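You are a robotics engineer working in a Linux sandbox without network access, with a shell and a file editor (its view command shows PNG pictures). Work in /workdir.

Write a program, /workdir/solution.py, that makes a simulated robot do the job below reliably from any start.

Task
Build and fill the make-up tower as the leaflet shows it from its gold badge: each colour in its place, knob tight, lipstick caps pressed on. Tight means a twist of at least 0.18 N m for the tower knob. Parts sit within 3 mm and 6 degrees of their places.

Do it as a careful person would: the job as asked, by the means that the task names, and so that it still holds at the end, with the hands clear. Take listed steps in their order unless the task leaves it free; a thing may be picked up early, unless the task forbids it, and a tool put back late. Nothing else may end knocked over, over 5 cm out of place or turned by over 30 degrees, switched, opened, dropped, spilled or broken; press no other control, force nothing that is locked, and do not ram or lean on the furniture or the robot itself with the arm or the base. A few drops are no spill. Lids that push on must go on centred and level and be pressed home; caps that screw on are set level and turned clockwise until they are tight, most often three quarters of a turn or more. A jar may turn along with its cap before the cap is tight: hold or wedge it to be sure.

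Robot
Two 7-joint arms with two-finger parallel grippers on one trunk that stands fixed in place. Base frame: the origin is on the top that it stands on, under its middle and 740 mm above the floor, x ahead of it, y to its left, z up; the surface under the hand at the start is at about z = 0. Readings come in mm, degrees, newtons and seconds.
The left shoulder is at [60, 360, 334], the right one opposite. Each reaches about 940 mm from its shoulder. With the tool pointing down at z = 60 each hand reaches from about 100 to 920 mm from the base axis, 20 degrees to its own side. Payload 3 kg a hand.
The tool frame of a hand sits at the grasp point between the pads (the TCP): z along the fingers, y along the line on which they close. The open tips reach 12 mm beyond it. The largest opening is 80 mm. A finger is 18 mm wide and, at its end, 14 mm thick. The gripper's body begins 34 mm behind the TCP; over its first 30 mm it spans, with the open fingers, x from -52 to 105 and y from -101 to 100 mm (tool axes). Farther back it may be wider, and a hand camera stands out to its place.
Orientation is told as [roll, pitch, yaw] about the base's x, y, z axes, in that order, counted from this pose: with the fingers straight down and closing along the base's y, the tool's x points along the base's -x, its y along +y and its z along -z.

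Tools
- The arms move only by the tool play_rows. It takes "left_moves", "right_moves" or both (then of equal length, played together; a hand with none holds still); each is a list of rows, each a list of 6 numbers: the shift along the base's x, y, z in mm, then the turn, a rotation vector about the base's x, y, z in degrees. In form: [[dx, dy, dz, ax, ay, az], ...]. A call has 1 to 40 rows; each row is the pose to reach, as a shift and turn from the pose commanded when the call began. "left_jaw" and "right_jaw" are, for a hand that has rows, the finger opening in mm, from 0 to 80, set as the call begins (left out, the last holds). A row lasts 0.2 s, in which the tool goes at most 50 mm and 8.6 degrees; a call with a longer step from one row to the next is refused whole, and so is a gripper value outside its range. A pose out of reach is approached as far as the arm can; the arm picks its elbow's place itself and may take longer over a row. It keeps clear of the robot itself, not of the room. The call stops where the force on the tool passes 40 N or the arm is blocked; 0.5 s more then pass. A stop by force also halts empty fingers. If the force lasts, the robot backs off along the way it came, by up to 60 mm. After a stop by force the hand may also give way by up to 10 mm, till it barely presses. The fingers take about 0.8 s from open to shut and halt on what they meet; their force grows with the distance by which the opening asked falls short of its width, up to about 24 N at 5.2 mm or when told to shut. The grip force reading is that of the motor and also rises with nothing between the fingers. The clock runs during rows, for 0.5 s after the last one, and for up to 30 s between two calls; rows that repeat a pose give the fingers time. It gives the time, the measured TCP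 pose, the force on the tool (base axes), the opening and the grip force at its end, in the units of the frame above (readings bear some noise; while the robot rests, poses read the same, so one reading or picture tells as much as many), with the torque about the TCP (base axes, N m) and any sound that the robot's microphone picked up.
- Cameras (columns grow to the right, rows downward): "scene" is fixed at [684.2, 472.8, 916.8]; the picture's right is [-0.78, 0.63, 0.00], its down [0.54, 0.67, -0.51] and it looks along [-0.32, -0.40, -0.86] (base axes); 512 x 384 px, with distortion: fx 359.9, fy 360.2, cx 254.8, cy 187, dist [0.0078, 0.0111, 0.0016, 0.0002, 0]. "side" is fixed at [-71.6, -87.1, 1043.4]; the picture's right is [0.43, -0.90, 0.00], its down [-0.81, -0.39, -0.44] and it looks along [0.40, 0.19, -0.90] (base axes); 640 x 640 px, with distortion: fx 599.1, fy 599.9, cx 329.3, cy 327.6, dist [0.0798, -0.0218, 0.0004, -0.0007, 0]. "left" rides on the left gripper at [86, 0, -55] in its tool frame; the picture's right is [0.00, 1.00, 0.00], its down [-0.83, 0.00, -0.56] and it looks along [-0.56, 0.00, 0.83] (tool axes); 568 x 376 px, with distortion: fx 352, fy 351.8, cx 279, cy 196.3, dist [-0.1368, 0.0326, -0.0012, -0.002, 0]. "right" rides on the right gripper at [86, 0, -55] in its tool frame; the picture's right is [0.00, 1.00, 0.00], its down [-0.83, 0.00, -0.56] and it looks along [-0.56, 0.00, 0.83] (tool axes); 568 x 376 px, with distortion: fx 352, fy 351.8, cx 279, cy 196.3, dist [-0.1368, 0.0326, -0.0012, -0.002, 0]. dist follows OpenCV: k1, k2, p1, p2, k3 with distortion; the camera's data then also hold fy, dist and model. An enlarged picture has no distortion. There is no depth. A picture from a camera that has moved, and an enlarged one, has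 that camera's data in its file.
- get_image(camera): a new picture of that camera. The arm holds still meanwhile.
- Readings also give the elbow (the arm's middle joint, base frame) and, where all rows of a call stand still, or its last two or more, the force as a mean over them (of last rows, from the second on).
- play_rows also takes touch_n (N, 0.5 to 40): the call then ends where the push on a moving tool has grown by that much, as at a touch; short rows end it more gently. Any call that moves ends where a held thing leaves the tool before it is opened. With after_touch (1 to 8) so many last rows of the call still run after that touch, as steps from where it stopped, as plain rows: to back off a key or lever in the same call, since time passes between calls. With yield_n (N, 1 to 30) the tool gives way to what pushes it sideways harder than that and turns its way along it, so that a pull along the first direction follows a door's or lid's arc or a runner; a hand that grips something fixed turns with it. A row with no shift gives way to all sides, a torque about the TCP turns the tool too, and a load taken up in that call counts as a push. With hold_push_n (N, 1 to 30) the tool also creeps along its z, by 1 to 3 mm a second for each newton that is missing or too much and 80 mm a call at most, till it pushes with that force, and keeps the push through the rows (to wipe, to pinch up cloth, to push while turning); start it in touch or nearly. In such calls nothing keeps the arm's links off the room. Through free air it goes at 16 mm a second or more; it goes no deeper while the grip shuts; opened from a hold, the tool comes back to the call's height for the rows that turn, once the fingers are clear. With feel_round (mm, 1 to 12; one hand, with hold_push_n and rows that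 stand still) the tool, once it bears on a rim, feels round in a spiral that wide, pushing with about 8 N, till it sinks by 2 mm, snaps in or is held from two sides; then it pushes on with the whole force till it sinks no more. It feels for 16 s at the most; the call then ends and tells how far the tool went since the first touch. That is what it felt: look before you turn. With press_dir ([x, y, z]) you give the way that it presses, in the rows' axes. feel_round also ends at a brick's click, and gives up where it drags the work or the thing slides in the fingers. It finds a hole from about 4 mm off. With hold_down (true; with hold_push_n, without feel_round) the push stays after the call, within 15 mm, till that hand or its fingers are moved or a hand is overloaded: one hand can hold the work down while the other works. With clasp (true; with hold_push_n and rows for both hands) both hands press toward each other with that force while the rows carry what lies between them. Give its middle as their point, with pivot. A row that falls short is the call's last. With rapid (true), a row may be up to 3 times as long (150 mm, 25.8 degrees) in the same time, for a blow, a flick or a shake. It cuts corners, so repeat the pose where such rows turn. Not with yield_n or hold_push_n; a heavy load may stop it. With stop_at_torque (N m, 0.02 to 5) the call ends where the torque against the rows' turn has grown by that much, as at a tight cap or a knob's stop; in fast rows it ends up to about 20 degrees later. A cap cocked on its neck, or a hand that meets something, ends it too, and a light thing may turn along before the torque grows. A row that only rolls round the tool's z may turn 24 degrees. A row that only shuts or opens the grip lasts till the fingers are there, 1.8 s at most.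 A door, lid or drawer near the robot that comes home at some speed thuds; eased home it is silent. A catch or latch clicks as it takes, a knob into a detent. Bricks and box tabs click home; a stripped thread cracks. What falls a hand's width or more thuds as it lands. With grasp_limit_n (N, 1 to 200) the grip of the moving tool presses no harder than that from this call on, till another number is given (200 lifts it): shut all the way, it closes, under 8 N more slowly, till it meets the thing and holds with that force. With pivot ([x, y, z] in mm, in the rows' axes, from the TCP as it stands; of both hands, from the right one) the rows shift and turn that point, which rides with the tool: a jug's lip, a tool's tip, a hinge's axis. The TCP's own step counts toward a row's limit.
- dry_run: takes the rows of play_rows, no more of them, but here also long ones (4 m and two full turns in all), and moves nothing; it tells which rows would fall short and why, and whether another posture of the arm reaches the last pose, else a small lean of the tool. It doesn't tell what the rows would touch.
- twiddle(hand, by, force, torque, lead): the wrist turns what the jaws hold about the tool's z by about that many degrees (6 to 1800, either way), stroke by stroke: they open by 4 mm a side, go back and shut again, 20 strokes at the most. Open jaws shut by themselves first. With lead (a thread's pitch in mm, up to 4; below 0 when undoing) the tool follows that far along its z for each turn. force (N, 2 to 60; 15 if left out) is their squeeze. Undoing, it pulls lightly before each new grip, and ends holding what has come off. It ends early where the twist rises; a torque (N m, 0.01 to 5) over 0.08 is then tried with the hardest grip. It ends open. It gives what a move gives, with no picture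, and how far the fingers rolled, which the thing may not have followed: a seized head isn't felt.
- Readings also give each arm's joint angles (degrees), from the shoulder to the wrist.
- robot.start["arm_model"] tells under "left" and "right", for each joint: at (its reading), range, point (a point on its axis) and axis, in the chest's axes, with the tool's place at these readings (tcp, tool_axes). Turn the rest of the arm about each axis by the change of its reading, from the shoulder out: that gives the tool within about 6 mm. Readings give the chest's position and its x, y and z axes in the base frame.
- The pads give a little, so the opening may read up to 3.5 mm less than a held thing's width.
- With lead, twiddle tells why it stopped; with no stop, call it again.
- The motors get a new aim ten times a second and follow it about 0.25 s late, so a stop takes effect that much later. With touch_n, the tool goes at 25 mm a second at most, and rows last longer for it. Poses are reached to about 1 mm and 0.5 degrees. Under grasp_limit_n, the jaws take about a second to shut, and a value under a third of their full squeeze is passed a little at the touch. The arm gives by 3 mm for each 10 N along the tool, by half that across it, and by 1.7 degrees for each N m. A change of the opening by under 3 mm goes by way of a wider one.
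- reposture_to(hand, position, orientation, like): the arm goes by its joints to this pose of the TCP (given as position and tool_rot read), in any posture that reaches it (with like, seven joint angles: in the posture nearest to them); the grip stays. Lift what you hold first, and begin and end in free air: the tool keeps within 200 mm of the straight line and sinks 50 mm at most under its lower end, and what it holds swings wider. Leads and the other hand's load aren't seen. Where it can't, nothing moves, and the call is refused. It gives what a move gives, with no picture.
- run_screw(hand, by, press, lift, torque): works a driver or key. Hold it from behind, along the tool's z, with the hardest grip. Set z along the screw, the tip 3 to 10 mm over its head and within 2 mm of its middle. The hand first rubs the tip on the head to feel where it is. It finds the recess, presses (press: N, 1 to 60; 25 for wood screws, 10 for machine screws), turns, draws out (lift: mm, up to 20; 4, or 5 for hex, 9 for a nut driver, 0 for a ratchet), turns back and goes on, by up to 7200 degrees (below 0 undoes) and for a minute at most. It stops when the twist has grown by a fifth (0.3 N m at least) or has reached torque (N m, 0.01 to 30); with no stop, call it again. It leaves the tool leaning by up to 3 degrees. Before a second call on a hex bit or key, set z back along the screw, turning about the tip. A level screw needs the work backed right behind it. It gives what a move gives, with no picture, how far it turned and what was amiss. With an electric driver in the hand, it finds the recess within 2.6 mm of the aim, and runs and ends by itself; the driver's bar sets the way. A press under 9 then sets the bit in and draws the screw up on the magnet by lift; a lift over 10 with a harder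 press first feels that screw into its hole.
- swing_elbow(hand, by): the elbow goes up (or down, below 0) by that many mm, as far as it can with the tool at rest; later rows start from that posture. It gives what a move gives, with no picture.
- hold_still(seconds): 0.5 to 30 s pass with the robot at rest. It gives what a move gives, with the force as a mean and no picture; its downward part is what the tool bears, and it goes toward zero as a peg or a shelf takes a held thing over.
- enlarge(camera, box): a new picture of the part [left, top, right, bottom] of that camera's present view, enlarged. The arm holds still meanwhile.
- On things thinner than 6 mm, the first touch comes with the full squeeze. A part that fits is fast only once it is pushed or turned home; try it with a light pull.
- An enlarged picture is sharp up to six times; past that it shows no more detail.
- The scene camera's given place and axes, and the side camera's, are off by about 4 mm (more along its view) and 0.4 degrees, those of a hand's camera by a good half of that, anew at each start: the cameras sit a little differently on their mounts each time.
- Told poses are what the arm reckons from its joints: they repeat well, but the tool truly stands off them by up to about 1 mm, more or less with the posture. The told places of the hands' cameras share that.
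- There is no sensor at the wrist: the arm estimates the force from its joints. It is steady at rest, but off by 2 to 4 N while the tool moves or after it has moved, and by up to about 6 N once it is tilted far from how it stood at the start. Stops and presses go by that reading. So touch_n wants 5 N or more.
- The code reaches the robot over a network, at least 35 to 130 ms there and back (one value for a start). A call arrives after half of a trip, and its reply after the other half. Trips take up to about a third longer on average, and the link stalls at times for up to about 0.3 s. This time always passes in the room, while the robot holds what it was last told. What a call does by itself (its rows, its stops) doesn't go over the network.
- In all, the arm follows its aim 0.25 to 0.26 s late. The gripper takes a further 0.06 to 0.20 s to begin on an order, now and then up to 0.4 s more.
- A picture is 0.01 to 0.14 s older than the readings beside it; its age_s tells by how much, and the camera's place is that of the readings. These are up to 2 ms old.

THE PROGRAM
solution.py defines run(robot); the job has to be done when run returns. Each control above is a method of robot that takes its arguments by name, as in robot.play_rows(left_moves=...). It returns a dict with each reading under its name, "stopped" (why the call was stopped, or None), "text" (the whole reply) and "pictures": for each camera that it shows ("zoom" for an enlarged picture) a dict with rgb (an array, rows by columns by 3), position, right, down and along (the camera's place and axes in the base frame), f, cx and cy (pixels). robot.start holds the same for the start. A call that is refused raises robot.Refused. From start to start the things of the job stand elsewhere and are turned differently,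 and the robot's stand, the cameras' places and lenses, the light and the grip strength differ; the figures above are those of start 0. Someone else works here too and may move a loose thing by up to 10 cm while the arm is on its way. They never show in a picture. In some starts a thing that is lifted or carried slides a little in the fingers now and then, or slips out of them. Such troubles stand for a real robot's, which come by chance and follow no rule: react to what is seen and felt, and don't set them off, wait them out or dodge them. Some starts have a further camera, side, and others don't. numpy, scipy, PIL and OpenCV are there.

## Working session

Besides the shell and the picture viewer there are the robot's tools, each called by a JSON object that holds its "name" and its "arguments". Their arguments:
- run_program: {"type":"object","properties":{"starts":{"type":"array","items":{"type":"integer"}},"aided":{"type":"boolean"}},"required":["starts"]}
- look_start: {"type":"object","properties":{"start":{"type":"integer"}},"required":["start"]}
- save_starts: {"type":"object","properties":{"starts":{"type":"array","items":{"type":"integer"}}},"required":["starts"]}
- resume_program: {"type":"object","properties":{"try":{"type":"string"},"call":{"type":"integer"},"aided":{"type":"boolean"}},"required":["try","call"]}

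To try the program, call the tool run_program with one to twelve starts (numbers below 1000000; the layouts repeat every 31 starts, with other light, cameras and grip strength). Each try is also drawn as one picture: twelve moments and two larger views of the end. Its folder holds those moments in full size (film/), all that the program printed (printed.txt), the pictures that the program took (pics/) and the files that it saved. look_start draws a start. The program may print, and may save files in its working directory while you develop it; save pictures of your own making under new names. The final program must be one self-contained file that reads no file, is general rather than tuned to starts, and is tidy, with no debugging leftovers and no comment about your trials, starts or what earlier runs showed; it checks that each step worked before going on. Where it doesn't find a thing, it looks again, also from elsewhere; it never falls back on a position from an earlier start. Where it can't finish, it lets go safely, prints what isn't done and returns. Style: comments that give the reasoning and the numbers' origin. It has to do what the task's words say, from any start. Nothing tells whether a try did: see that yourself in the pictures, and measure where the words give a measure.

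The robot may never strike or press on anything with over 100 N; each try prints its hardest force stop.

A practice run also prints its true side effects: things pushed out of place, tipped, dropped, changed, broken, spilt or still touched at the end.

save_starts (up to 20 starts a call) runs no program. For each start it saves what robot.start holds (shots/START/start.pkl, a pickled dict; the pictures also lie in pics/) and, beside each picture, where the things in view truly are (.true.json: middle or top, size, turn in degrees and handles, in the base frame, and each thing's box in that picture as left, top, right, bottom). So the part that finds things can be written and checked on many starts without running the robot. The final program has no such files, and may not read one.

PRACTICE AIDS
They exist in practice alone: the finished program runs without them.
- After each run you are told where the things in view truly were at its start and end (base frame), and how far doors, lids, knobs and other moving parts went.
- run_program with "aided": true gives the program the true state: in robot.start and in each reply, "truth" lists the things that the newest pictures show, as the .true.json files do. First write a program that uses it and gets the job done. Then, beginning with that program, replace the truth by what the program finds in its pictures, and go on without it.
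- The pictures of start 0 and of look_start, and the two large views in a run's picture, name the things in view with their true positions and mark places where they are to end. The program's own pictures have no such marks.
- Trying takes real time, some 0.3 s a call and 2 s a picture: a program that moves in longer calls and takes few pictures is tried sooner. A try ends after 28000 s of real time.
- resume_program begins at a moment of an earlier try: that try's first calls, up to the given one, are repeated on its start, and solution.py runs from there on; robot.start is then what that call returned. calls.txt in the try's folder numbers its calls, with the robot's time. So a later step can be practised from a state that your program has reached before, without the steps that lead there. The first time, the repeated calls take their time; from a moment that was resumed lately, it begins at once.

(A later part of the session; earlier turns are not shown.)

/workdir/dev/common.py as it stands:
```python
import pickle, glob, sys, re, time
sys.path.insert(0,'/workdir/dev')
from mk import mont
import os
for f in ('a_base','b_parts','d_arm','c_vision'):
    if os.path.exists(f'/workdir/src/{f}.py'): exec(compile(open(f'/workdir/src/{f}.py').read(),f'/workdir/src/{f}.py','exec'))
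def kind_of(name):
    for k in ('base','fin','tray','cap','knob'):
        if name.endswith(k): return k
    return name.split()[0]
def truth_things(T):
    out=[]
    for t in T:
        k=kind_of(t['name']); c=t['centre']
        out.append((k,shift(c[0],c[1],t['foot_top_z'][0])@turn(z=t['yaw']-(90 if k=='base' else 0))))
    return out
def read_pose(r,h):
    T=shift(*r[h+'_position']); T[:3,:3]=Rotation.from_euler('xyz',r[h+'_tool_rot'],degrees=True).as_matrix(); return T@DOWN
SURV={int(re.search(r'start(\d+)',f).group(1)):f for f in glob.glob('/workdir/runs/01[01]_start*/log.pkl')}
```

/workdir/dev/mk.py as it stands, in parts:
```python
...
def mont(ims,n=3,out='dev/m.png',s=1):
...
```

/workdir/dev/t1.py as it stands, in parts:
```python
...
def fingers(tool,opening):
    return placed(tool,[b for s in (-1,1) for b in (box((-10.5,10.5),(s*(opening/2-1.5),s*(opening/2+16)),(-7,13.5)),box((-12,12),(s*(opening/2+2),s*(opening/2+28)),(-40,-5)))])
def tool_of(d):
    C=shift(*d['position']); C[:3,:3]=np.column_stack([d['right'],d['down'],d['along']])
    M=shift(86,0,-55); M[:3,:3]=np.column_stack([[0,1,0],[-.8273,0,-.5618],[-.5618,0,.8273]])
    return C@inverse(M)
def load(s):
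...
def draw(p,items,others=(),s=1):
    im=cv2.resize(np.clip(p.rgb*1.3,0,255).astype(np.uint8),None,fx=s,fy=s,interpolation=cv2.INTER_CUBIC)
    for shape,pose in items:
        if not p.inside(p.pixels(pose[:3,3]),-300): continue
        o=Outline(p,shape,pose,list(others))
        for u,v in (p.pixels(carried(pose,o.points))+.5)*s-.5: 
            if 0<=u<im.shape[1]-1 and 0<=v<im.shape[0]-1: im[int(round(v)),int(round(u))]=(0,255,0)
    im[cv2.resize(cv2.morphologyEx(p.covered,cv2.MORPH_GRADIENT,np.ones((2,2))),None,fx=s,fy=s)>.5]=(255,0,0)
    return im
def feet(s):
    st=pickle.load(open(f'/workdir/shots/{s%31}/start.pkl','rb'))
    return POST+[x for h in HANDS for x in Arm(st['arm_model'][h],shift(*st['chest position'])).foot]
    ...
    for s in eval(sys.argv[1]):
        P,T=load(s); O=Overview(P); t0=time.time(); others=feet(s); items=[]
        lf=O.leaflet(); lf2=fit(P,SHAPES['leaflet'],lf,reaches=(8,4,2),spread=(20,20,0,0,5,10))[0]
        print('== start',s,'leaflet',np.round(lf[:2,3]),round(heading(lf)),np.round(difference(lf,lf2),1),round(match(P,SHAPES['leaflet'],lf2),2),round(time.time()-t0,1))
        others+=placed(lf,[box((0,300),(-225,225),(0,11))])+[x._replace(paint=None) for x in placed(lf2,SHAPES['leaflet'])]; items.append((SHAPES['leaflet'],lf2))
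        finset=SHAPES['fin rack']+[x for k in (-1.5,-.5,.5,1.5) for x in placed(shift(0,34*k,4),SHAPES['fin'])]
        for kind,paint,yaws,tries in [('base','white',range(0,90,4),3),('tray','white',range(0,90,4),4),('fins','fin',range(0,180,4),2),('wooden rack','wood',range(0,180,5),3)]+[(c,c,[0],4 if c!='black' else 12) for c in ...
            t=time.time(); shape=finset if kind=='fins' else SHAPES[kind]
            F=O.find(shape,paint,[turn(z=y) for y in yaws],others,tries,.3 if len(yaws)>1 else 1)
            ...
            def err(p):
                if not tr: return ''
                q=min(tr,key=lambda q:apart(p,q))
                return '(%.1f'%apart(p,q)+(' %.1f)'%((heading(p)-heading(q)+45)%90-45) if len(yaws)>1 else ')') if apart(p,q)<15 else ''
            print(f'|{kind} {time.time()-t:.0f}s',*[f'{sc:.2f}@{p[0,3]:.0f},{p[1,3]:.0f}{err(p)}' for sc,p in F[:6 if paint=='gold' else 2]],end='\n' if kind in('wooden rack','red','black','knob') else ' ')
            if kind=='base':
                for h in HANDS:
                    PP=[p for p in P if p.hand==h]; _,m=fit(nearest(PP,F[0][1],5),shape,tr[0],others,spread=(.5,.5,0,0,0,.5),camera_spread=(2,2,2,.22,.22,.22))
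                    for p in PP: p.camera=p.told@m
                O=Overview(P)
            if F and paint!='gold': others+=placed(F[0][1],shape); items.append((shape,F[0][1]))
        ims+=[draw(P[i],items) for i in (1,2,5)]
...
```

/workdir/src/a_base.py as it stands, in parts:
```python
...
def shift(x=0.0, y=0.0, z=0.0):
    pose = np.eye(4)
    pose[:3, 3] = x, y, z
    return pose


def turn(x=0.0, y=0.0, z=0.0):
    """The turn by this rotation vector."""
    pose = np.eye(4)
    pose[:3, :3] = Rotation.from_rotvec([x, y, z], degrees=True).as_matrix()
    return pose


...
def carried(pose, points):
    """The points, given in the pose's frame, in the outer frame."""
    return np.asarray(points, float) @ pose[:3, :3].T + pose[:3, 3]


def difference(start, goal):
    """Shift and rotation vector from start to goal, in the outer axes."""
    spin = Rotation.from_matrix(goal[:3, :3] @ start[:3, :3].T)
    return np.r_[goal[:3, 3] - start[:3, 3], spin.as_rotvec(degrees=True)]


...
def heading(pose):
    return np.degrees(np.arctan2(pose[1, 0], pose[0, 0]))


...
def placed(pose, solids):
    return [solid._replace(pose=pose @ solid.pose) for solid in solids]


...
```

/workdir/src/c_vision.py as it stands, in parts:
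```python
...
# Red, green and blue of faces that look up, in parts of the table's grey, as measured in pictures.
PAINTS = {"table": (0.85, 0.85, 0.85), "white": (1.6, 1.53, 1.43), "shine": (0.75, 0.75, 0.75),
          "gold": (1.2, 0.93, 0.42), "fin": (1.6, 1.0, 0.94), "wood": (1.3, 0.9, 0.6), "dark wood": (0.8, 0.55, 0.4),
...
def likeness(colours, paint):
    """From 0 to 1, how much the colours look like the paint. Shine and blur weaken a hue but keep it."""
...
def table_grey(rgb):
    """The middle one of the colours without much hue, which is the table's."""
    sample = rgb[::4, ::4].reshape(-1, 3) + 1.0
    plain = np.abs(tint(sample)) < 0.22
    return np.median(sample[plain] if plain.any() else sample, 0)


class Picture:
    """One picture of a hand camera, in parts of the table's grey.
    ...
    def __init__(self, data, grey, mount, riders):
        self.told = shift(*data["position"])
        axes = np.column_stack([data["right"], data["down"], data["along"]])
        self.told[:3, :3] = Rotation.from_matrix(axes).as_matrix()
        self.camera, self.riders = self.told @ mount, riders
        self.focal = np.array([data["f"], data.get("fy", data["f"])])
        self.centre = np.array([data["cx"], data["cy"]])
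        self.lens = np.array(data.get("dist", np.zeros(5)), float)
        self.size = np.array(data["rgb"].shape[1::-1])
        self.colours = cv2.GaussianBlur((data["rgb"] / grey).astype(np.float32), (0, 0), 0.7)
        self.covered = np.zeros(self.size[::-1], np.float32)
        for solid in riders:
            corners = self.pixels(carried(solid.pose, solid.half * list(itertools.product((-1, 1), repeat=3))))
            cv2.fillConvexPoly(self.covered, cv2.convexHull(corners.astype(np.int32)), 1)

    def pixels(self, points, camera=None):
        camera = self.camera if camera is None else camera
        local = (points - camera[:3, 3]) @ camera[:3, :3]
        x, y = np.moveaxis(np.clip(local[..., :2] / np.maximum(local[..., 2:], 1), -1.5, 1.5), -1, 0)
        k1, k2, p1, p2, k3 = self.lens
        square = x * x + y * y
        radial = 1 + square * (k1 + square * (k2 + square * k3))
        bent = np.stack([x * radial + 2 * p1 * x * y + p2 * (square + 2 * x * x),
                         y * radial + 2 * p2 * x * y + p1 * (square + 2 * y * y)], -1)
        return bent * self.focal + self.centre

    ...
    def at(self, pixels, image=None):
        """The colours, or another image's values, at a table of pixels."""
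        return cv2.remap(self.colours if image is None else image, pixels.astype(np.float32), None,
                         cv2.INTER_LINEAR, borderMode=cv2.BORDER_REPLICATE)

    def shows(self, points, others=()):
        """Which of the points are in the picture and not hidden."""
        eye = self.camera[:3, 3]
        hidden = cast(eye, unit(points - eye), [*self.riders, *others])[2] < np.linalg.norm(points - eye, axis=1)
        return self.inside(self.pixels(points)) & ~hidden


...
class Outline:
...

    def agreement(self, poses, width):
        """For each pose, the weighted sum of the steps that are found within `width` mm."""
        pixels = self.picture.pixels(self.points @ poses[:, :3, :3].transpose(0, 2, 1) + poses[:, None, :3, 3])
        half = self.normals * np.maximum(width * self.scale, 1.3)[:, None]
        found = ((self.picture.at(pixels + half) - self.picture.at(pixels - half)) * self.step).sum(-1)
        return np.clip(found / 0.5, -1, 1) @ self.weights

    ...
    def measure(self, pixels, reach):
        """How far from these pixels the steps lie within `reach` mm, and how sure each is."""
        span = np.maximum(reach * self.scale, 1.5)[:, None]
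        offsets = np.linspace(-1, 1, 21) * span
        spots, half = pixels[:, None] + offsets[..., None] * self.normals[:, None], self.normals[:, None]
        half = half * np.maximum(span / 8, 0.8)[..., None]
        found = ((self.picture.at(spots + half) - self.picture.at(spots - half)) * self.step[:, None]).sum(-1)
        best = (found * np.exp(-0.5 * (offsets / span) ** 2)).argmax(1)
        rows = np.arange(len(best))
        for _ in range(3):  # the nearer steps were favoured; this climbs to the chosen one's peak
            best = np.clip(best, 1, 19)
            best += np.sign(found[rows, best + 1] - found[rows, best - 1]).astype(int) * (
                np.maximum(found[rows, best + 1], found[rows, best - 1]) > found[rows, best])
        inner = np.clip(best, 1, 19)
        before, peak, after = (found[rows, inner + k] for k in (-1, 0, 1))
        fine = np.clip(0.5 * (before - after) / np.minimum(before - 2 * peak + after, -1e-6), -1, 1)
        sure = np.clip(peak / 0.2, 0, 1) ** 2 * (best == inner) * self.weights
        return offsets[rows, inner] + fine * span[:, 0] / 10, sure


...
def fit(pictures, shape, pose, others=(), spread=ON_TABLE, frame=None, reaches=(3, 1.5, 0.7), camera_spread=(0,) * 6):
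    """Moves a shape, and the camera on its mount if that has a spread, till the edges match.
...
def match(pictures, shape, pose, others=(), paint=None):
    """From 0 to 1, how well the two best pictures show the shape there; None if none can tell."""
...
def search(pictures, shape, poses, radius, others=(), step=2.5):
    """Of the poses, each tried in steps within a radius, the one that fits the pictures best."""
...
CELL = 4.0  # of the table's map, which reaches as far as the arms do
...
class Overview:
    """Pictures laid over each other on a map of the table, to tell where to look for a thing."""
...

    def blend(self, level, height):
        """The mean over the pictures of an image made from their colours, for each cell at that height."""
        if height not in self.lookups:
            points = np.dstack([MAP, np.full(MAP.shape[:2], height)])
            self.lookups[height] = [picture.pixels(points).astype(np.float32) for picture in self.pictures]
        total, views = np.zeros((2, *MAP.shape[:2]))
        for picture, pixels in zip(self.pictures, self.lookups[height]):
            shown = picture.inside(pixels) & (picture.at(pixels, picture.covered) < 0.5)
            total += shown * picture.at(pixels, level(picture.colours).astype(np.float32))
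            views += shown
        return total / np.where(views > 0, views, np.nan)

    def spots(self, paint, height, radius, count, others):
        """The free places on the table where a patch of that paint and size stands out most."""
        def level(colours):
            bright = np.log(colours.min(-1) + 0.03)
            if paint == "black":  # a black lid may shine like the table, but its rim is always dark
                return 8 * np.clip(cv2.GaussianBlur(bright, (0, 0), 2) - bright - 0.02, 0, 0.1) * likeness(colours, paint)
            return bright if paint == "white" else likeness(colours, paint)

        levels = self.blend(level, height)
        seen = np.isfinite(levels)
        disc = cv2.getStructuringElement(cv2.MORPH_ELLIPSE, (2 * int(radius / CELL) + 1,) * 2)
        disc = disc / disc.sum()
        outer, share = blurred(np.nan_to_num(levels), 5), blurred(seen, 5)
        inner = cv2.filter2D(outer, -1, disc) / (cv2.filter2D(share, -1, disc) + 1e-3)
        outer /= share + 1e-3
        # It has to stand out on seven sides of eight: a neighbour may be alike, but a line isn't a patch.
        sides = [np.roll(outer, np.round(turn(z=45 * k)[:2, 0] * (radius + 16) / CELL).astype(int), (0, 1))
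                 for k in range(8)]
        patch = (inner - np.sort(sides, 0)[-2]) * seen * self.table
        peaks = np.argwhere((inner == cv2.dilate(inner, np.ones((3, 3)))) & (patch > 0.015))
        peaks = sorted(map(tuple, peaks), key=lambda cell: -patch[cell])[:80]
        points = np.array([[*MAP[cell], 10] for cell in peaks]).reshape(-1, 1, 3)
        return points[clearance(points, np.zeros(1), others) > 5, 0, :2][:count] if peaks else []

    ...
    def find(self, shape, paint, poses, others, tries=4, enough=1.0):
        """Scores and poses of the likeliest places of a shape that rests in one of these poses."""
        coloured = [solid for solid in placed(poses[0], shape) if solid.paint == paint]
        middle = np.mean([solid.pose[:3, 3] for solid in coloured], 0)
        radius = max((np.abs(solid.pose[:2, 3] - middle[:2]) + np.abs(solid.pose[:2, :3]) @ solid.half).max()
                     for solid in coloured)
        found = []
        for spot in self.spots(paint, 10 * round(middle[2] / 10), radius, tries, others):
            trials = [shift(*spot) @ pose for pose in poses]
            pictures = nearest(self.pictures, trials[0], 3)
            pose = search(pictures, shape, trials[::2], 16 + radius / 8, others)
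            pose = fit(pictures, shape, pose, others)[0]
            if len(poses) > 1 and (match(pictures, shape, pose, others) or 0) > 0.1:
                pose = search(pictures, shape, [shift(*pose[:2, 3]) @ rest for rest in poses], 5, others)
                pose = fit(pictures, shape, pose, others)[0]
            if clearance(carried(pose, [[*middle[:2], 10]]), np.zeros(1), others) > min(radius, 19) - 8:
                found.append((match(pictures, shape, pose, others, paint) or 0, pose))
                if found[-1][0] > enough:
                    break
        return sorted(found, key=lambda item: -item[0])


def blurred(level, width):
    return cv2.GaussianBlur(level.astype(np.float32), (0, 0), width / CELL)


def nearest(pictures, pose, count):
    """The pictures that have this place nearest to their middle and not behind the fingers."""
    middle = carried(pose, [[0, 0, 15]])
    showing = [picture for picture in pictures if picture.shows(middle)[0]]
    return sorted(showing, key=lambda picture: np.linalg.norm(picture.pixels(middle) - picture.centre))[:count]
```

```bash
cd /workdir; python3 - <<'E'
s=open('src/c_vision.py').read()
# cover masks
i=s.index("        self.covered = np.zeros"); j=s.index("    def pixels(self")
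s=s[:i]+"\n"+s[j:]
s=s.replace('''    def shows(self, points''','''    def cover(self, solids):
        """An image that is one where the fingers or these solids are."""
        image = np.zeros(self.size[::-1], np.float32)
        for solid in [*self.riders, *solids]:
            rim = np.exp(2j * np.pi * np.arange(12) / 12) if solid.round else np.array([1 + 1j, 1 - 1j, 1j - 1, -1 - 1j])
            corners = np.c_[np.tile(np.c_[rim.real, rim.imag], (2, 1)), np.repeat([-1, 1], len(rim))] * solid.half
            corners = carried(solid.pose, corners)
            if ((corners - self.camera[:3, 3]) @ self.camera[:3, 2] > 20).all():
                cv2.fillConvexPoly(image, cv2.convexHull(self.pixels(corners).astype(np.int32)), 1)
        return cv2.dilate(image, np.ones((5, 5)))

    def shows(self, points''')
s=s.replace("def blend(self, level, height):","def blend(self, level, height, others=()):")
s=s.replace("picture.at(pixels, picture.covered) < 0.5","picture.at(pixels, picture.cover(others)) < 0.5")
s=s.replace("levels = self.blend(level, height)","levels = self.blend(level, height, others)")
s=s.replace("(radius + 16) / CELL","(1.3 * radius + 12) / CELL")
s=s.replace("+ 1e-3)\n        outer /= share + 1e-3","+ 0.05)\n        outer /= share + 0.05")
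s=s.replace('''                return 8 * np.clip(cv2.GaussianBlur(bright, (0, 0), 2) - bright - 0.02, 0, 0.1) * likeness(colours, paint)''','''                return 8 * np.clip(cv2.GaussianBlur(bright, (0, 0), 3) - bright - 0.04, 0, 0.2) * likeness(colours, paint)''')
s=s.replace('''    def agreement(self, poses, width):''','''    def found(self, spots, half):
        """The steps across the edges (the last axis but one of `spots`), in parts of those expected."""
        found = ((self.picture.at(spots + half) - self.picture.at(spots - half)) * self.step).sum(-1)
        return np.where(self.paints == "shine", np.abs(found), found)  # shine may be light or dark

    def agreement(self, poses, width):''')
s=s.replace('''        found = ((self.picture.at(pixels + half) - self.picture.at(pixels - half)) * self.step).sum(-1)
        return np.clip(found / 0.5, -1, 1) @ self.weights''','''        return np.clip(self.found(pixels, half) / 0.5, -1, 1) @ self.weights''')
s=s.replace('''        spots, half = pixels[:, None] + offsets[..., None] * self.normals[:, None], self.normals[:, None]
        half = half * np.maximum(span / 8, 0.8)[..., None]
        found = ((self.picture.at(spots + half) - self.picture.at(spots - half)) * self.step[:, None]).sum(-1)
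''','''        found = self.found(pixels + offsets.T[..., None] * self.normals, self.normals * np.maximum(span / 8, 0.8)).T
''')
s=s.replace('"shine": (0.75, 0.75, 0.75)','"shine": (0.6, 0.6, 0.6)')
open('src/c_vision.py','w').write(s)
s=open('dev/t1.py').read()
s=s.replace("p.covered","p.cover([])")
s=s.replace("('base','white',range(0,90,4),3)","('base','white',[0],3)").replace("shape=finset if kind=='fins' else SHAPES[kind]","shape=finset if kind=='fins' else SHAPES[kind][:5] if kind=='base' else SHAPES[kind]")
s=s.replace("shape=finset if kind=='fins' else SHAPES[kind][:5]","shape=finset if kind=='fins' else SHAPES[kind][:2]")
s=s.replace("fit(nearest(PP,F[0][1],5),shape,","fit(nearest(PP,F[0][1],5),SHAPES['base'],")
s=s.replace("+[(c,c,[0],4 if c!='black' else 12) for c in LIPSTICKS+POTS[::-1]]+[('cap','gold',[0],7),('knob','gold',[0],7)]","+[(c,c,[0],3) for c in POTS[1:]+LIPSTICKS[::-1]]+[('knob','gold',[0],7),('cap','gold',[0],7),('black','black',[0],8)]")
s=s.replace("            if F and paint!='gold': others+=placed(F[0][1],shape); items.append((shape,F[0][1]))","            for f in F[:4 if kind=='cap' else 1]: others+=placed(f[1],SHAPES['base'] if kind=='base' else shape); items.append((shape,f[1]))")
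s=s.replace("F[:6 if paint=='gold' else 2]","F[:5 if kind=='cap' else 2]").replace("in('wooden rack','red','black','knob')","in('wooden rack','purple','black')").replace("|{kind} {time.time()-t:.0f}s","|{kind}").replace("{sc:.2f}@{p[0,3]:.0f},{p[1,3]:.0f}{err(p)}","{sc:.2f}{err(p)}")
s=s.replace("        ims+=","        print('time',round(time.time()-t0))\n        ims+=").replace("print('== start',s,","0 and print('== start',s,").replace("items=[]\n","items=[]; print('==',s,end=' ')\n")
open('dev/t1.py','w').write(s)
E
export OMP_NUM_THREADS=1 OPENBLAS_NUM_THREADS=1; (python3 dev/t1.py '[2,7,23,22,12,3]' > /tmp/a.txt &  python3 dev/t1.py '[9,14,15,17,19,25]' > /tmp/b.txt; wait); cat /tmp/a.txt /tmp/b.txt
```

```text
== 2 |base 0.55(0.3) 0.03 |tray 0.55(0.6 0.1) |fins 0.54(0.1 -0.1) |wooden rack 0.60 0.21
|yellow 0.91(1.7) 0.09 |green 0.76(0.8) |blue 0.82(0.1) |red 0.45(0.6) 0.09 |orange 0.41(0.1) 0.07 |pink 0.44(0.3) 0.44(0.4) |purple 0.21(0.6)
|knob 0.45 0.24 |cap 0.71(0.5) 0.65 0.64(0.5) 0.53 0.18 |black 0.72(0.8) 0.31
time 10
== 7 |base 0.78(0.7) 0.09 |tray 0.54(0.1 -0.4) |fins 0.48(8.5 -0.5) |wooden rack 0.07 0.05
|yellow 0.94(0.5) 0.09 |green 0.81(0.5) |blue 0.72(0.8) |red 0.42(0.4) 0.42(0.5) |orange 0.35(2.4) 0.12 |pink 0.21(2.1) 0.03 |purple 0.29(0.6) 0.29(1.2)
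|knob 0.55 0.36 |cap 0.74 0.72(0.3) 0.72(0.5) 0.69 0.35 |black 0.63(9.9) 0.19
time 10
== 23 |base 0.68(2.5) 0.01 |tray 0.61(1.7 0.3) 0.03 |fins 0.64(1.0 0.3) |wooden rack 0.58 0.30
|yellow 0.87(1.2) 0.07 |green 0.78(0.1) |blue 0.85(1.4) |red 0.17(3.2) 0.13 |orange 0.38(1.3) 0.01 |pink 0.36(0.7) 0.03 |purple 0.30(0.2)
|knob 0.43 0.28 |cap 0.67(0.4) 0.67 0.61(0.6) 0.56 0.11 |black 0.55(14.1) 0.27
time 10
== 22 |base 0.58(3.5) 0.02 |tray 0.60(1.4 0.1) |fins 0.53(0.7 -0.3) |wooden rack 0.88
|yellow 0.91(1.2) 0.08 |green 0.77(0.8) |blue 0.74(1.6) |red 0.38(1.1) 0.35(1.9) |orange 0.41(2.1) 0.01 |pink 0.37(0.6) 0.37(0.6) |purple 0.33(1.4) 0.33(1.0)
|knob 0.48 0.26 |cap 0.68(0.4) 0.67 0.67(1.1) 0.65 0.07 |black 0.47(14.0) 0.30
time 9
== 12 |base 0.59(2.2) 0.07 |tray 0.59(0.8 0.2) |fins 0.35(10.1 0.3) |wooden rack 0.89
|yellow 0.94(1.2) 0.10 |green 0.78(0.3) |blue 0.82(0.3) |red 0.48(1.0) 0.06 |orange 0.49(1.0) 0.04 |pink 0.36(0.7) |purple 0.39(0.8) 0.39(0.9)
|knob 0.56 0.25 |cap 0.74 0.71(1.2) 0.67(0.6) 0.63 0.05 |black 0.74(1.4) 0.20
time 9
== 3 |base 0.69(2.9) 0.09 |tray 0.68(0.1 -0.4) 0.03 |fins 0.67(0.4 0.2) |wooden rack 0.30
|yellow 0.93(0.8) 0.08 |green 0.85(0.6) |blue 0.79(0.4) |red 0.48(0.2) 0.09 |orange 0.48(0.7) 0.02 |pink 0.28(0.5) 0.04 |purple 0.26(0.4)
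|knob 0.56 0.18 |cap 0.79(0.7) 0.68(0.7) 0.62 0.51 0.06 |black 0.56(9.6) 0.29
time 9
== 9 |base 0.50(1.0) 0.04 |tray 0.60(0.6 0.2) |fins 0.60(0.4 0.2) |wooden rack 0.90
|yellow 0.94(0.5) 0.12 |green 0.82(0.3) |blue 0.77(2.5) |red 0.36(0.8) 0.04 |orange 0.34(1.0) 0.04 |pink 0.23(3.2) 0.20(0.8) |purple 0.12(5.9)
|knob 0.43 0.23 |cap 0.68 0.65(0.6) 0.51 0.47(1.1) 0.05 |black 0.72(1.1) 0.28
time 9
== 14 |base 0.62(4.0) 0.06 |tray 0.62(0.8 -0.1) |fins 0.54(0.5 0.1) |wooden rack 0.77
|yellow 0.93(1.0) 0.18 |green 0.75(0.7) |blue 0.80(0.3) |red 0.36(0.7) 0.09 |orange 0.45(1.0) 0.09 |pink 0.29(0.7) 0.03 |purple 0.33(0.5) 0.33(0.5)
|knob 0.53 0.25 |cap 0.64 0.64(0.5) 0.62 0.56(0.6) 0.14 |black 0.55(11.3) 0.28
time 9
== 15 |base 0.29(1.5) 0.02 |tray 0.62(0.4 0.3) |fins 0.55(0.2 0.0) |wooden rack 0.92 0.28
|yellow 0.90(0.6) 0.13 |green 0.78(0.6) |blue 0.78(0.6) |red 0.31(1.0) 0.07 |orange 0.40(0.3) 0.13 |pink 0.24(1.0) 0.02 |purple 0.19(0.6) 0.12(4.0)
|knob 0.71 0.15 |cap 0.73 0.66(0.4) 0.63(0.4) 0.54 0.07 |black 0.43 0.35
time 9
== 17 |base 0.60(1.2) 0.03 |tray 0.53(0.4 -0.3) 0.06 |fins 0.01 0.01 |wooden rack 0.91
|yellow 0.92(0.4) 0.06 |green 0.82(0.5) |blue 0.76(1.2) |red 0.08 0.07 |orange 0.10 0.10 |pink 0.28(0.7) 0.07 |purple 0.41(0.4) 0.38(1.9)
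|knob 0.18 0.16 |cap 0.71(0.8) 0.66 0.59(0.5) 0.39 0.13 |black 0.83(1.9) 0.40
time 10
== 19 |base 0.54(4.2) 0.04 |tray 0.60(0.8 0.0) 0.08 |fins 0.60(2.4 -0.6) |wooden rack 0.74 0.24
|yellow 0.86(0.2) 0.10 |green 0.84(0.5) |blue 0.80(0.2) |red 0.38(1.0) 0.07 |orange 0.38(2.0) 0.09 |pink 0.36(0.3) 0.35(0.2) |purple 0.32(0.4) 0.30(0.7)
|knob 0.70 0.25 |cap 0.72(1.1) 0.70 0.64(0.4) 0.47 0.09 |black 0.61(1.4) 0.25
time 11
== 25 |base 0.58(5.4) 0.04 |tray 0.50(3.2 0.4) |fins 0.61(2.4 0.6) |wooden rack 0.76 0.21
|yellow 0.91(3.5) 0.09 |green 0.73(3.6) |blue 0.68(3.0) |red 0.47(1.1) 0.05 |orange 0.36(1.1) 0.26 |pink 0.26(0.4) 0.02 |purple 0.22(0.9)
|knob 0.52 0.29 |cap 0.68 0.65 0.55(1.5) 0.47(1.0) 0.05 |black 0.84(4.3) 0.31
time 9
```

```bash
cd /workdir; sed -i 's|trials\[::2\], 16 + radius / 8, others)|trials[::2], 28 + radius / 4, others, 2.2 + radius / 60)|' src/c_vision.py; export OMP_NUM_THREADS=1 OPENBLAS_NUM_THREADS=1; (python3 dev/t1.py '[7,23,22,12,3]' > /tmp/a.txt &  python3 dev/t1.py '[9,14,15,17]' > /tmp/b.txt; wait); cat /tmp/a.txt /tmp/b.txt; cat > dev/t2.py <<'E'
from t1 import *
ims=[]
for s in (17,7):
    P,T=load(s); O=Overview(P)
    for paint,h in (('fin',30),('wood',10)):
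        m=np.nan_to_num(O.blend(lambda c:likeness(c,paint),h)); ims.append(np.dstack([m*255,m*255,O.table*80]).astype(np.uint8))
        print(np.round(O.spots(paint,h,52,3,feet(s))))
mont(ims,2,s=1.5)
E
python3 dev/t2.py
```

```text
== 7 |base 0.78(0.7) 0.14 |tray 0.54(0.1 -0.4) |fins 0.52(1.0 -0.5) |wooden rack 0.31 0.06
|yellow 0.94(0.5) 0.09 |green 0.81(0.5) |blue 0.72(0.8) |red 0.42(0.5) 0.42(0.5) |orange 0.34(2.8) 0.12 |pink 0.20(2.0) 0.03 |purple 0.28(1.3) 0.28(1.3)
|knob 0.55 0.35 |cap 0.75 0.72(0.2) 0.72(0.5) 0.69 0.34 |black 0.89(0.6) 0.26
time 11
== 23 |base 0.68(2.5) 0.00 |tray 0.61(1.7 0.3) |fins 0.64(1.0 0.3) |wooden rack 0.58 0.30
|yellow 0.88(1.2) 0.07 |green 0.78(0.1) |blue 0.85(1.4) |red 0.18(2.5) 0.13 |orange 0.38(1.4) 0.01 |pink 0.36(0.7) 0.04 |purple 0.30(0.2)
|knob 0.43 0.28 |cap 0.67(0.4) 0.67 0.61(0.6) 0.56 0.11 |black 0.89(2.0) 0.25
time 11
== 22 |base 0.58(3.5) 0.02 |tray 0.60(1.4 0.1) |fins 0.51(4.4 -0.2) |wooden rack 0.88
|yellow 0.91(1.2) 0.08 |green 0.77(0.8) |blue 0.74(1.7) |red 0.38(0.8) 0.35(1.5) |orange 0.41(2.1) 0.01 |pink 0.37(0.6) 0.37(0.6) |purple 0.33(1.5) 0.32(0.6)
|knob 0.48 0.26 |cap 0.68 0.68(0.4) 0.67(1.1) 0.64 0.09 |black 0.88(2.9) 0.30
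time 10
== 12 |base 0.59(2.2) 0.06 |tray 0.59(0.8 0.2) |fins 0.42(4.8 0.3) |wooden rack 0.90
|yellow 0.94(1.2) 0.10 |green 0.78(0.3) |blue 0.82(0.3) |red 0.48(1.0) 0.06 |orange 0.48(1.0) 0.08 |pink 0.36(0.6) 0.01 |purple 0.39(0.8) 0.39(0.8)
|knob 0.57 0.25 |cap 0.74 0.71(1.2) 0.67(0.6) 0.63 0.16 |black 0.74(1.4) 0.23
time 11
== 3 |base 0.69(2.9) 0.06 |tray 0.68(0.1 -0.4) 0.03 |fins 0.67(0.4 0.1) |wooden rack 0.30
|yellow 0.93(0.8) 0.08 |green 0.85(0.6) |blue 0.79(0.4) |red 0.48(0.2) 0.08 |orange 0.48(0.6) 0.02 |pink 0.28(0.5) 0.04 |purple 0.26(0.4)
|knob 0.56 0.18 |cap 0.79(0.7) 0.68(0.7) 0.62 0.51 0.06 |black 0.89(1.8) 0.22
time 11
== 9 |base 0.50(1.1) 0.04 |tray 0.60(0.6 0.2) |fins 0.50(4.0 0.3) |wooden rack 0.90
|yellow 0.94(0.5) 0.12 |green 0.82(0.4) |blue 0.77(2.5) |red 0.36(0.9) 0.01 |orange 0.34(1.1) 0.07 |pink 0.24(1.0) 0.19(0.9) |purple 0.28(1.4)
|knob 0.44 0.23 |cap 0.68 0.65(0.6) 0.50 0.47(1.1) 0.05 |black 0.72(1.3) 0.04
time 11
== 14 |base 0.62(4.1) 0.05 |tray 0.62(0.8 -0.1) |fins 0.54(0.5 0.1) |wooden rack 0.77
|yellow 0.93(1.0) 0.15 |green 0.75(0.7) |blue 0.80(0.3) |red 0.36(0.7) 0.09 |orange 0.45(1.0) 0.10 |pink 0.29(0.9) 0.03 |purple 0.33(0.4) 0.33(0.5)
|knob 0.53 0.25 |cap 0.64 0.64(0.5) 0.62 0.56(0.6) 0.11 |black 0.84(0.5) 0.27
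time 11
== 15 |base 0.30(3.5) 0.04 |tray 0.62(0.4 0.3) |fins 0.55(0.2 0.0) |wooden rack 0.92 0.29
|yellow 0.91(0.5) 0.13 |green 0.78(0.7) |blue 0.78(0.5) |red 0.32(1.3) 0.07 |orange 0.40(0.3) 0.13 |pink 0.24(1.1) 0.02 |purple 0.27(0.4) 0.19(0.6)
|knob 0.71 0.15 |cap 0.73 0.66(0.4) 0.63(0.4) 0.54 0.07 |black 0.74(0.5) 0.34
time 11
== 17 |base 0.60(1.2) 0.03 |tray 0.53(0.4 -0.3) 0.08 |fins 0.01 0.01 |wooden rack 0.91
|yellow 0.92(0.4) 0.08 |green 0.82(0.5) |blue 0.76(1.2) |red 0.44(0.4) 0.07 |orange 0.45(0.5) 0.11 |pink 0.28(0.7) 0.07 |purple 0.41(0.3) 0.41(0.3)
|knob 0.57 0.19 |cap 0.71(0.8) 0.67(0.4) 0.66 0.64 0.07 |black 0.83(1.8) 0.40
time 12
[[ 256.   96.]
 [ 464. -224.]
 [-180.  376.]]
[[ 260. -372.]
 [ 240.  104.]
 [ 260. -308.]]
[[ 308.    8.]
 [ 280.   -4.]
 [-180. -328.]]
[[ 140. -392.]
 [ 292.    4.]
 [ 160. -476.]]
```

View /workdir/dev/m.png

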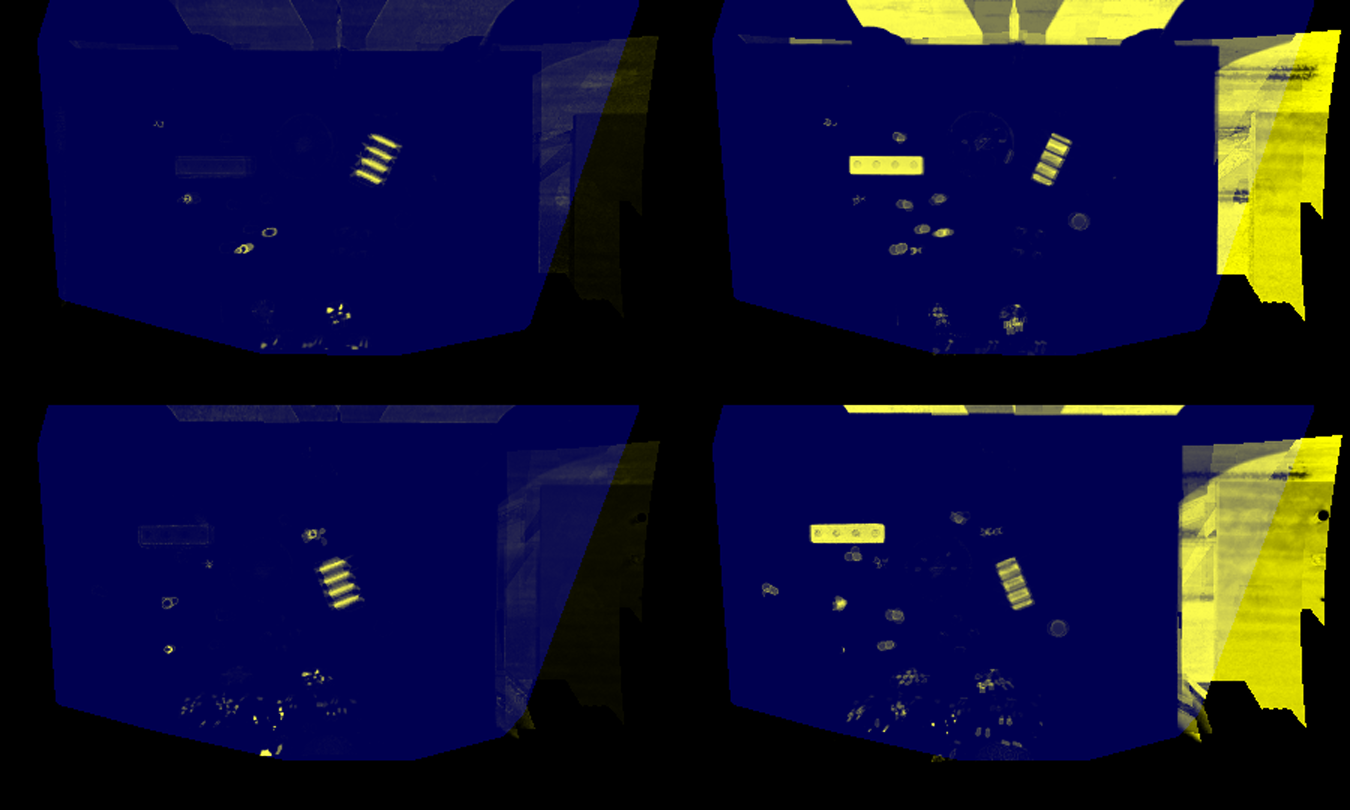

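```bash
cd /workdir; python3 - <<'E'
s=open('src/c_vision.py').read()
i=s.index("        levels = self.blend(level, height, others)"); j=s.index("        # It has to stand out on seven")
s=s[:i]+'''        levels = np.nan_to_num(self.blend(level, height, others)) * self.table
        line = np.arange(-int(radius / CELL) - 2, int(radius / CELL) + 3) * CELL / (1.2 * radius)
        dome = np.clip(1 - line ** 2 - line[:, None] ** 2, 0, 1)
        inner, outer = cv2.filter2D(levels, -1, dome / dome.sum()), blurred(levels, 5)
'''+s[j:]
s=s.replace("patch = (inner - np.sort(sides, 0)[-2]) * seen * self.table","patch = inner - np.sort(sides, 0)[-2]")
s=s.replace("cv2.dilate(inner, np.ones((3, 3)))","cv2.dilate(inner, np.ones((len(line) // 2 | 1,) * 2))")
open('src/c_vision.py','w').write(s)
E
export OMP_NUM_THREADS=1 OPENBLAS_NUM_THREADS=1; (python3 dev/t1.py '[2,7,23,22,12,3]' > /tmp/a.txt &  python3 dev/t1.py '[9,14,15,17,19,25]' > /tmp/b.txt; wait); cat /tmp/a.txt /tmp/b.txt | grep -v ^time | sed 's/|//g' | paste - - - | cut -c1-420
cat > dev/t3.py <<'E'
from t1 import *
L=pickle.load(open('runs/004_start1/log.pkl','rb')); L5=pickle.load(open('runs/005_start1/log.pkl','rb'))
def pic(l,g,m=np.eye(4)):
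    p=Picture(l['pic'],g,m,fingers(tool_of(l['pic']),80)); p.rgb=l['pic']['rgb']; return p
g=table_grey(L[11]['pic']['rgb']); print(g,[l['hand'] for l in L],[l['hand'] for l in L5])
P=[pic(l,g) for l in L[:9]]
t=time.time(); B,m=fit(P[:8],SHAPES['base'],shift(350,0,0)@turn(z=180),spread=(20,20,0,0,0,20),camera_spread=(2,2,2,.22,.22,.22),reaches=(5,3,1.5,.7,.7))
print(time.time()-t,np.round(B[:3,3],2),heading(B),np.round(difference(np.eye(4),m),2))
P=[pic(l,g,m) for l in L[:9]]
for p in P:
    q=fit([p],SHAPES['base'],B@shift(1.5,-1)@turn(z=1))[0]; q6=fit([p],SHAPES['base'],B,spread=(20,20,5,0,0,20))[0]; print(np.round(difference(B,q)[[0,1,5]],2),np.round(difference(B,q6)[[0,1,2,5]],2),round(match([p],SHAPES['base'],q),2))
ims=[draw(P[i],[(SHAPES['base'],B)],s=2)[:,150:1000] for i in (0,6,7)]
for l,k,xy in ((L[9],'orange',(475,-279)),(L[10],'orange',(475,-279)),(L5[9],'blue',(224,-56)),(L5[10],'cap',(534,40))):
    p=pic(l,g,m); q=search([p],SHAPES[k],[shift(*xy)],12); q=fit([p],SHAPES[k],q)[0]; print(k,np.round(q[:2,3],2),xy,match([p],SHAPES[k],q,[],'gold' if k=='cap' else k)); ims.append(draw(p,[(SHAPES[k],q)],s=2)[:,150:1000])
mont([ims[i] for i in (0,1,2,3,5,6)],3,s=.75)
E
python3 dev/t3.py
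```

```text
== 2 base 0.67(2.8) 0.04 tray 0.55(0.6 0.1) fins 0.54(0.1 -0.1) wooden rack 0.26 0.24	yellow 0.91(1.7) 0.09 green 0.76(0.8) blue 0.82(0.1) red 0.45(0.7) 0.11 orange 0.41(0.1) 0.02 pink 0.44(0.3) 0.43(0.4) purple 0.22(0.5)	knob 0.44 0.24 cap 0.71(0.5) 0.65 0.64(0.4) 0.53 0.22 black 0.72(0.7)
== 7 base 0.65(1.4) 0.01 tray 0.54(0.1 -0.4) 0.01 fins 0.47(8.7 -0.5) wooden rack 0.48	yellow 0.94(0.5) 0.09 green 0.81(0.5) blue 0.72(0.8) red 0.42(0.4) 0.42(0.5) orange 0.34(2.8) 0.13 pink 0.21(2.0) 0.04 purple 0.29(1.2) 0.28(1.3)	knob 0.55 0.34 cap 0.75 0.72(0.6) 0.72(0.2) 0.69 0.09 black 0.89(0.6) 0.20
== 23 base 0.68(2.5) 0.01 tray 0.61(1.7 0.3) 0.04 fins 0.64(1.0 0.3) wooden rack 0.58	yellow 0.88(1.2) 0.07 green 0.78(0.1) blue 0.85(1.4) red 0.18(2.5) 0.13 orange 0.38(1.4) 0.16 pink 0.36(0.9) 0.36(0.7) purple 0.29(0.3) 0.29(0.4)	knob 0.43 0.28 cap 0.67(0.4) 0.67 0.61(0.6) 0.56 0.06 black 0.89(2.1) 0.53
== 22 base 0.58(3.5) 0.11 tray 0.60(1.4 0.1) fins 0.58(2.6 -0.4) wooden rack 0.48	yellow 0.91(1.2) 0.08 green 0.77(0.8) blue 0.74(1.7) red 0.36(1.9) 0.35(1.5) orange 0.41(2.1) 0.08 pink 0.47(1.3) 0.37(0.6) purple 0.33(1.3) 0.32(0.6)	knob 0.48 0.26 cap 0.68 0.68(0.4) 0.67(1.1) 0.64 0.20 black 0.88(2.9) 0.26
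== 12 base 0.59(2.2) 0.01 tray 0.59(0.8 0.2) fins 0.43(4.8 0.2) wooden rack 0.90	yellow 0.94(1.2) 0.10 green 0.78(0.3) blue 0.82(0.3) red 0.48(1.0) 0.06 orange 0.48(1.0) 0.16 pink 0.34(1.5) 0.01 purple 0.39(0.8) 0.39(0.8)	knob 0.57 0.25 cap 0.74 0.71(1.2) 0.67(0.6) 0.63 0.02 black 0.75(1.4) 0.11
== 3 base 0.69(2.9) 0.02 tray 0.68(0.1 -0.4) 0.04 fins 0.67(0.4 0.2) wooden rack 0.58	yellow 0.93(0.8) 0.08 green 0.85(0.6) blue 0.79(0.4) red 0.47(0.3) 0.08 orange 0.48(0.4) 0.18 pink 0.28(0.5) 0.04 purple 0.26(0.4) 0.26(0.4)	knob 0.56 0.18 cap 0.79(0.7) 0.68(0.7) 0.62 0.51 0.04 black 0.89(1.8)
== 9 base 0.49(1.1) 0.05 tray 0.60(0.6 0.2) 0.00 fins 0.60(0.5 0.2) wooden rack 0.90	yellow 0.94(0.5) 0.12 green 0.82(0.4) blue 0.77(2.5) red 0.36(0.9) 0.03 orange 0.34(1.0) 0.12 pink 0.24(1.0) 0.20(0.8) purple 0.28(1.4) 0.28(1.4)	knob 0.43 0.23 cap 0.68 0.65(0.6) 0.50 0.47(1.1) 0.03 black 0.72(1.3) 0.15
== 14 base 0.62(4.1) 0.11 tray 0.62(0.8 -0.1) fins 0.61(0.4 0.1) wooden rack 0.46	yellow 0.93(1.0) 0.15 green 0.75(0.7) blue 0.80(0.3) red 0.36(0.8) 0.36(0.8) orange 0.45(1.1) 0.08 pink 0.29(0.9) 0.29(1.4) purple 0.33(0.5) 0.33(0.5)	knob 0.53 0.25 cap 0.64 0.64(0.5) 0.62 0.56(0.6) 0.08 black 0.84(0.5) 0.26
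== 15 base 0.30(3.4) 0.04 tray 0.62(0.4 0.3) 0.01 fins 0.55(0.2 0.1) wooden rack 0.35	yellow 0.91(0.5) 0.13 green 0.78(0.7) blue 0.78(0.5) red 0.31(1.0) 0.07 orange 0.40(0.3) 0.01 pink 0.24(1.0) 0.02 purple 0.27(0.4) 0.19(0.6)	knob 0.71 0.15 cap 0.73 0.66(0.4) 0.63(0.4) 0.54 0.01 black 0.74(0.5) 0.26
== 17 base 0.60(1.3) 0.18 tray 0.53(0.4 -0.3) 0.06 fins 0.63(2.0 0.3) wooden rack 0.91	yellow 0.92(0.4) 0.08 green 0.82(0.5) blue 0.76(1.2) red 0.44(0.4) 0.44(0.4) orange 0.45(0.5) 0.01 pink 0.28(0.7) 0.03 purple 0.41(0.3) 0.41(0.4)	knob 0.57 0.20 cap 0.71(0.8) 0.67(0.4) 0.66 0.64 0.02 black 0.83(1.8) 0.40
== 19 base 0.54(4.2) 0.03 tray 0.60(0.8 0.0) 0.05 fins 0.59(2.3 -0.6) wooden rack 0.74 0.21	yellow 0.86(0.2) 0.08 green 0.84(0.5) blue 0.80(0.2) red 0.39(0.8) 0.38(1.0) orange 0.38(2.0) 0.01 pink 0.36(0.3) 0.36(0.2) purple 0.32(0.4) 0.29(0.6)	knob 0.70 0.25 cap 0.72(1.1) 0.70 0.64(0.4) 0.47 0.18 black 0.24 0.17
== 25 base 0.58(5.4) 0.08 tray 0.51(3.0 0.4) 0.04 fins 0.51 wooden rack 0.75	yellow 0.91(3.6) 0.08 green 0.73(3.6) blue 0.67(3.0) red 0.48(1.0) 0.05 orange 0.36(1.2) 0.21 pink 0.26(0.2) 0.26(1.0) purple 0.23(0.9)	knob 0.52 0.30 cap 0.68 0.64 0.55(1.5) 0.47(0.9) 0.16 black 0.84(4.3) 0.26
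[81. 70. 66.] ['right', 'right', 'right', 'right', 'right', 'right', 'right', 'right', 'right', 'right', 'right', 'right', 'left', 'left', 'left', 'left', 'left', 'left', 'left'] ['right', 'right', 'right', 'right', 'right', 'right', 'right', 'right', 'right', 'right', 'right', 'right']
0.9822745323181152 [350.47  -0.39   0.  ] 179.76812914557541 [ 0.43  0.42  0.62 -0.05 -0.   -0.02]
[0.07 0.02 0.01] [-0.05  0.01  0.19 -0.  ] 0.63
[-0.02  0.27 -0.03] [-0.12  0.15  0.26 -0.04] 0.68
[ 0.19  0.07 -0.09] [ 0.19  0.08 -0.03 -0.09] 0.71
[-0.07  0.13 -0.07] [-0.18  0.24 -0.26 -0.08] 0.75
[-0.05 -0.35  0.15] [-0.05 -0.35  0.04  0.14] 0.45
[-0.14 -0.1   0.05] [-0.12 -0.06 -0.18  0.03] 0.18
[-0.21 -0.22  0.06] [-0.16 -0.22 -0.03  0.08] 0.79
[0.06 0.14 0.07] [ 0.19  0.13 -0.07  0.07] 0.77
[-0.1   0.11  0.06] [ 0.39  0.15 -0.28 -0.  ] 0.59
orange [ 476.35 -279.65] (475, -279) 0.6247327847924529
orange [ 475.44 -279.64] (475, -279) 0.3233922887505947
blue [222.96 -54.89] (224, -56) 0.9748746552820043
cap [535.4   39.77] (534, 40) 0.9250046617487362
```

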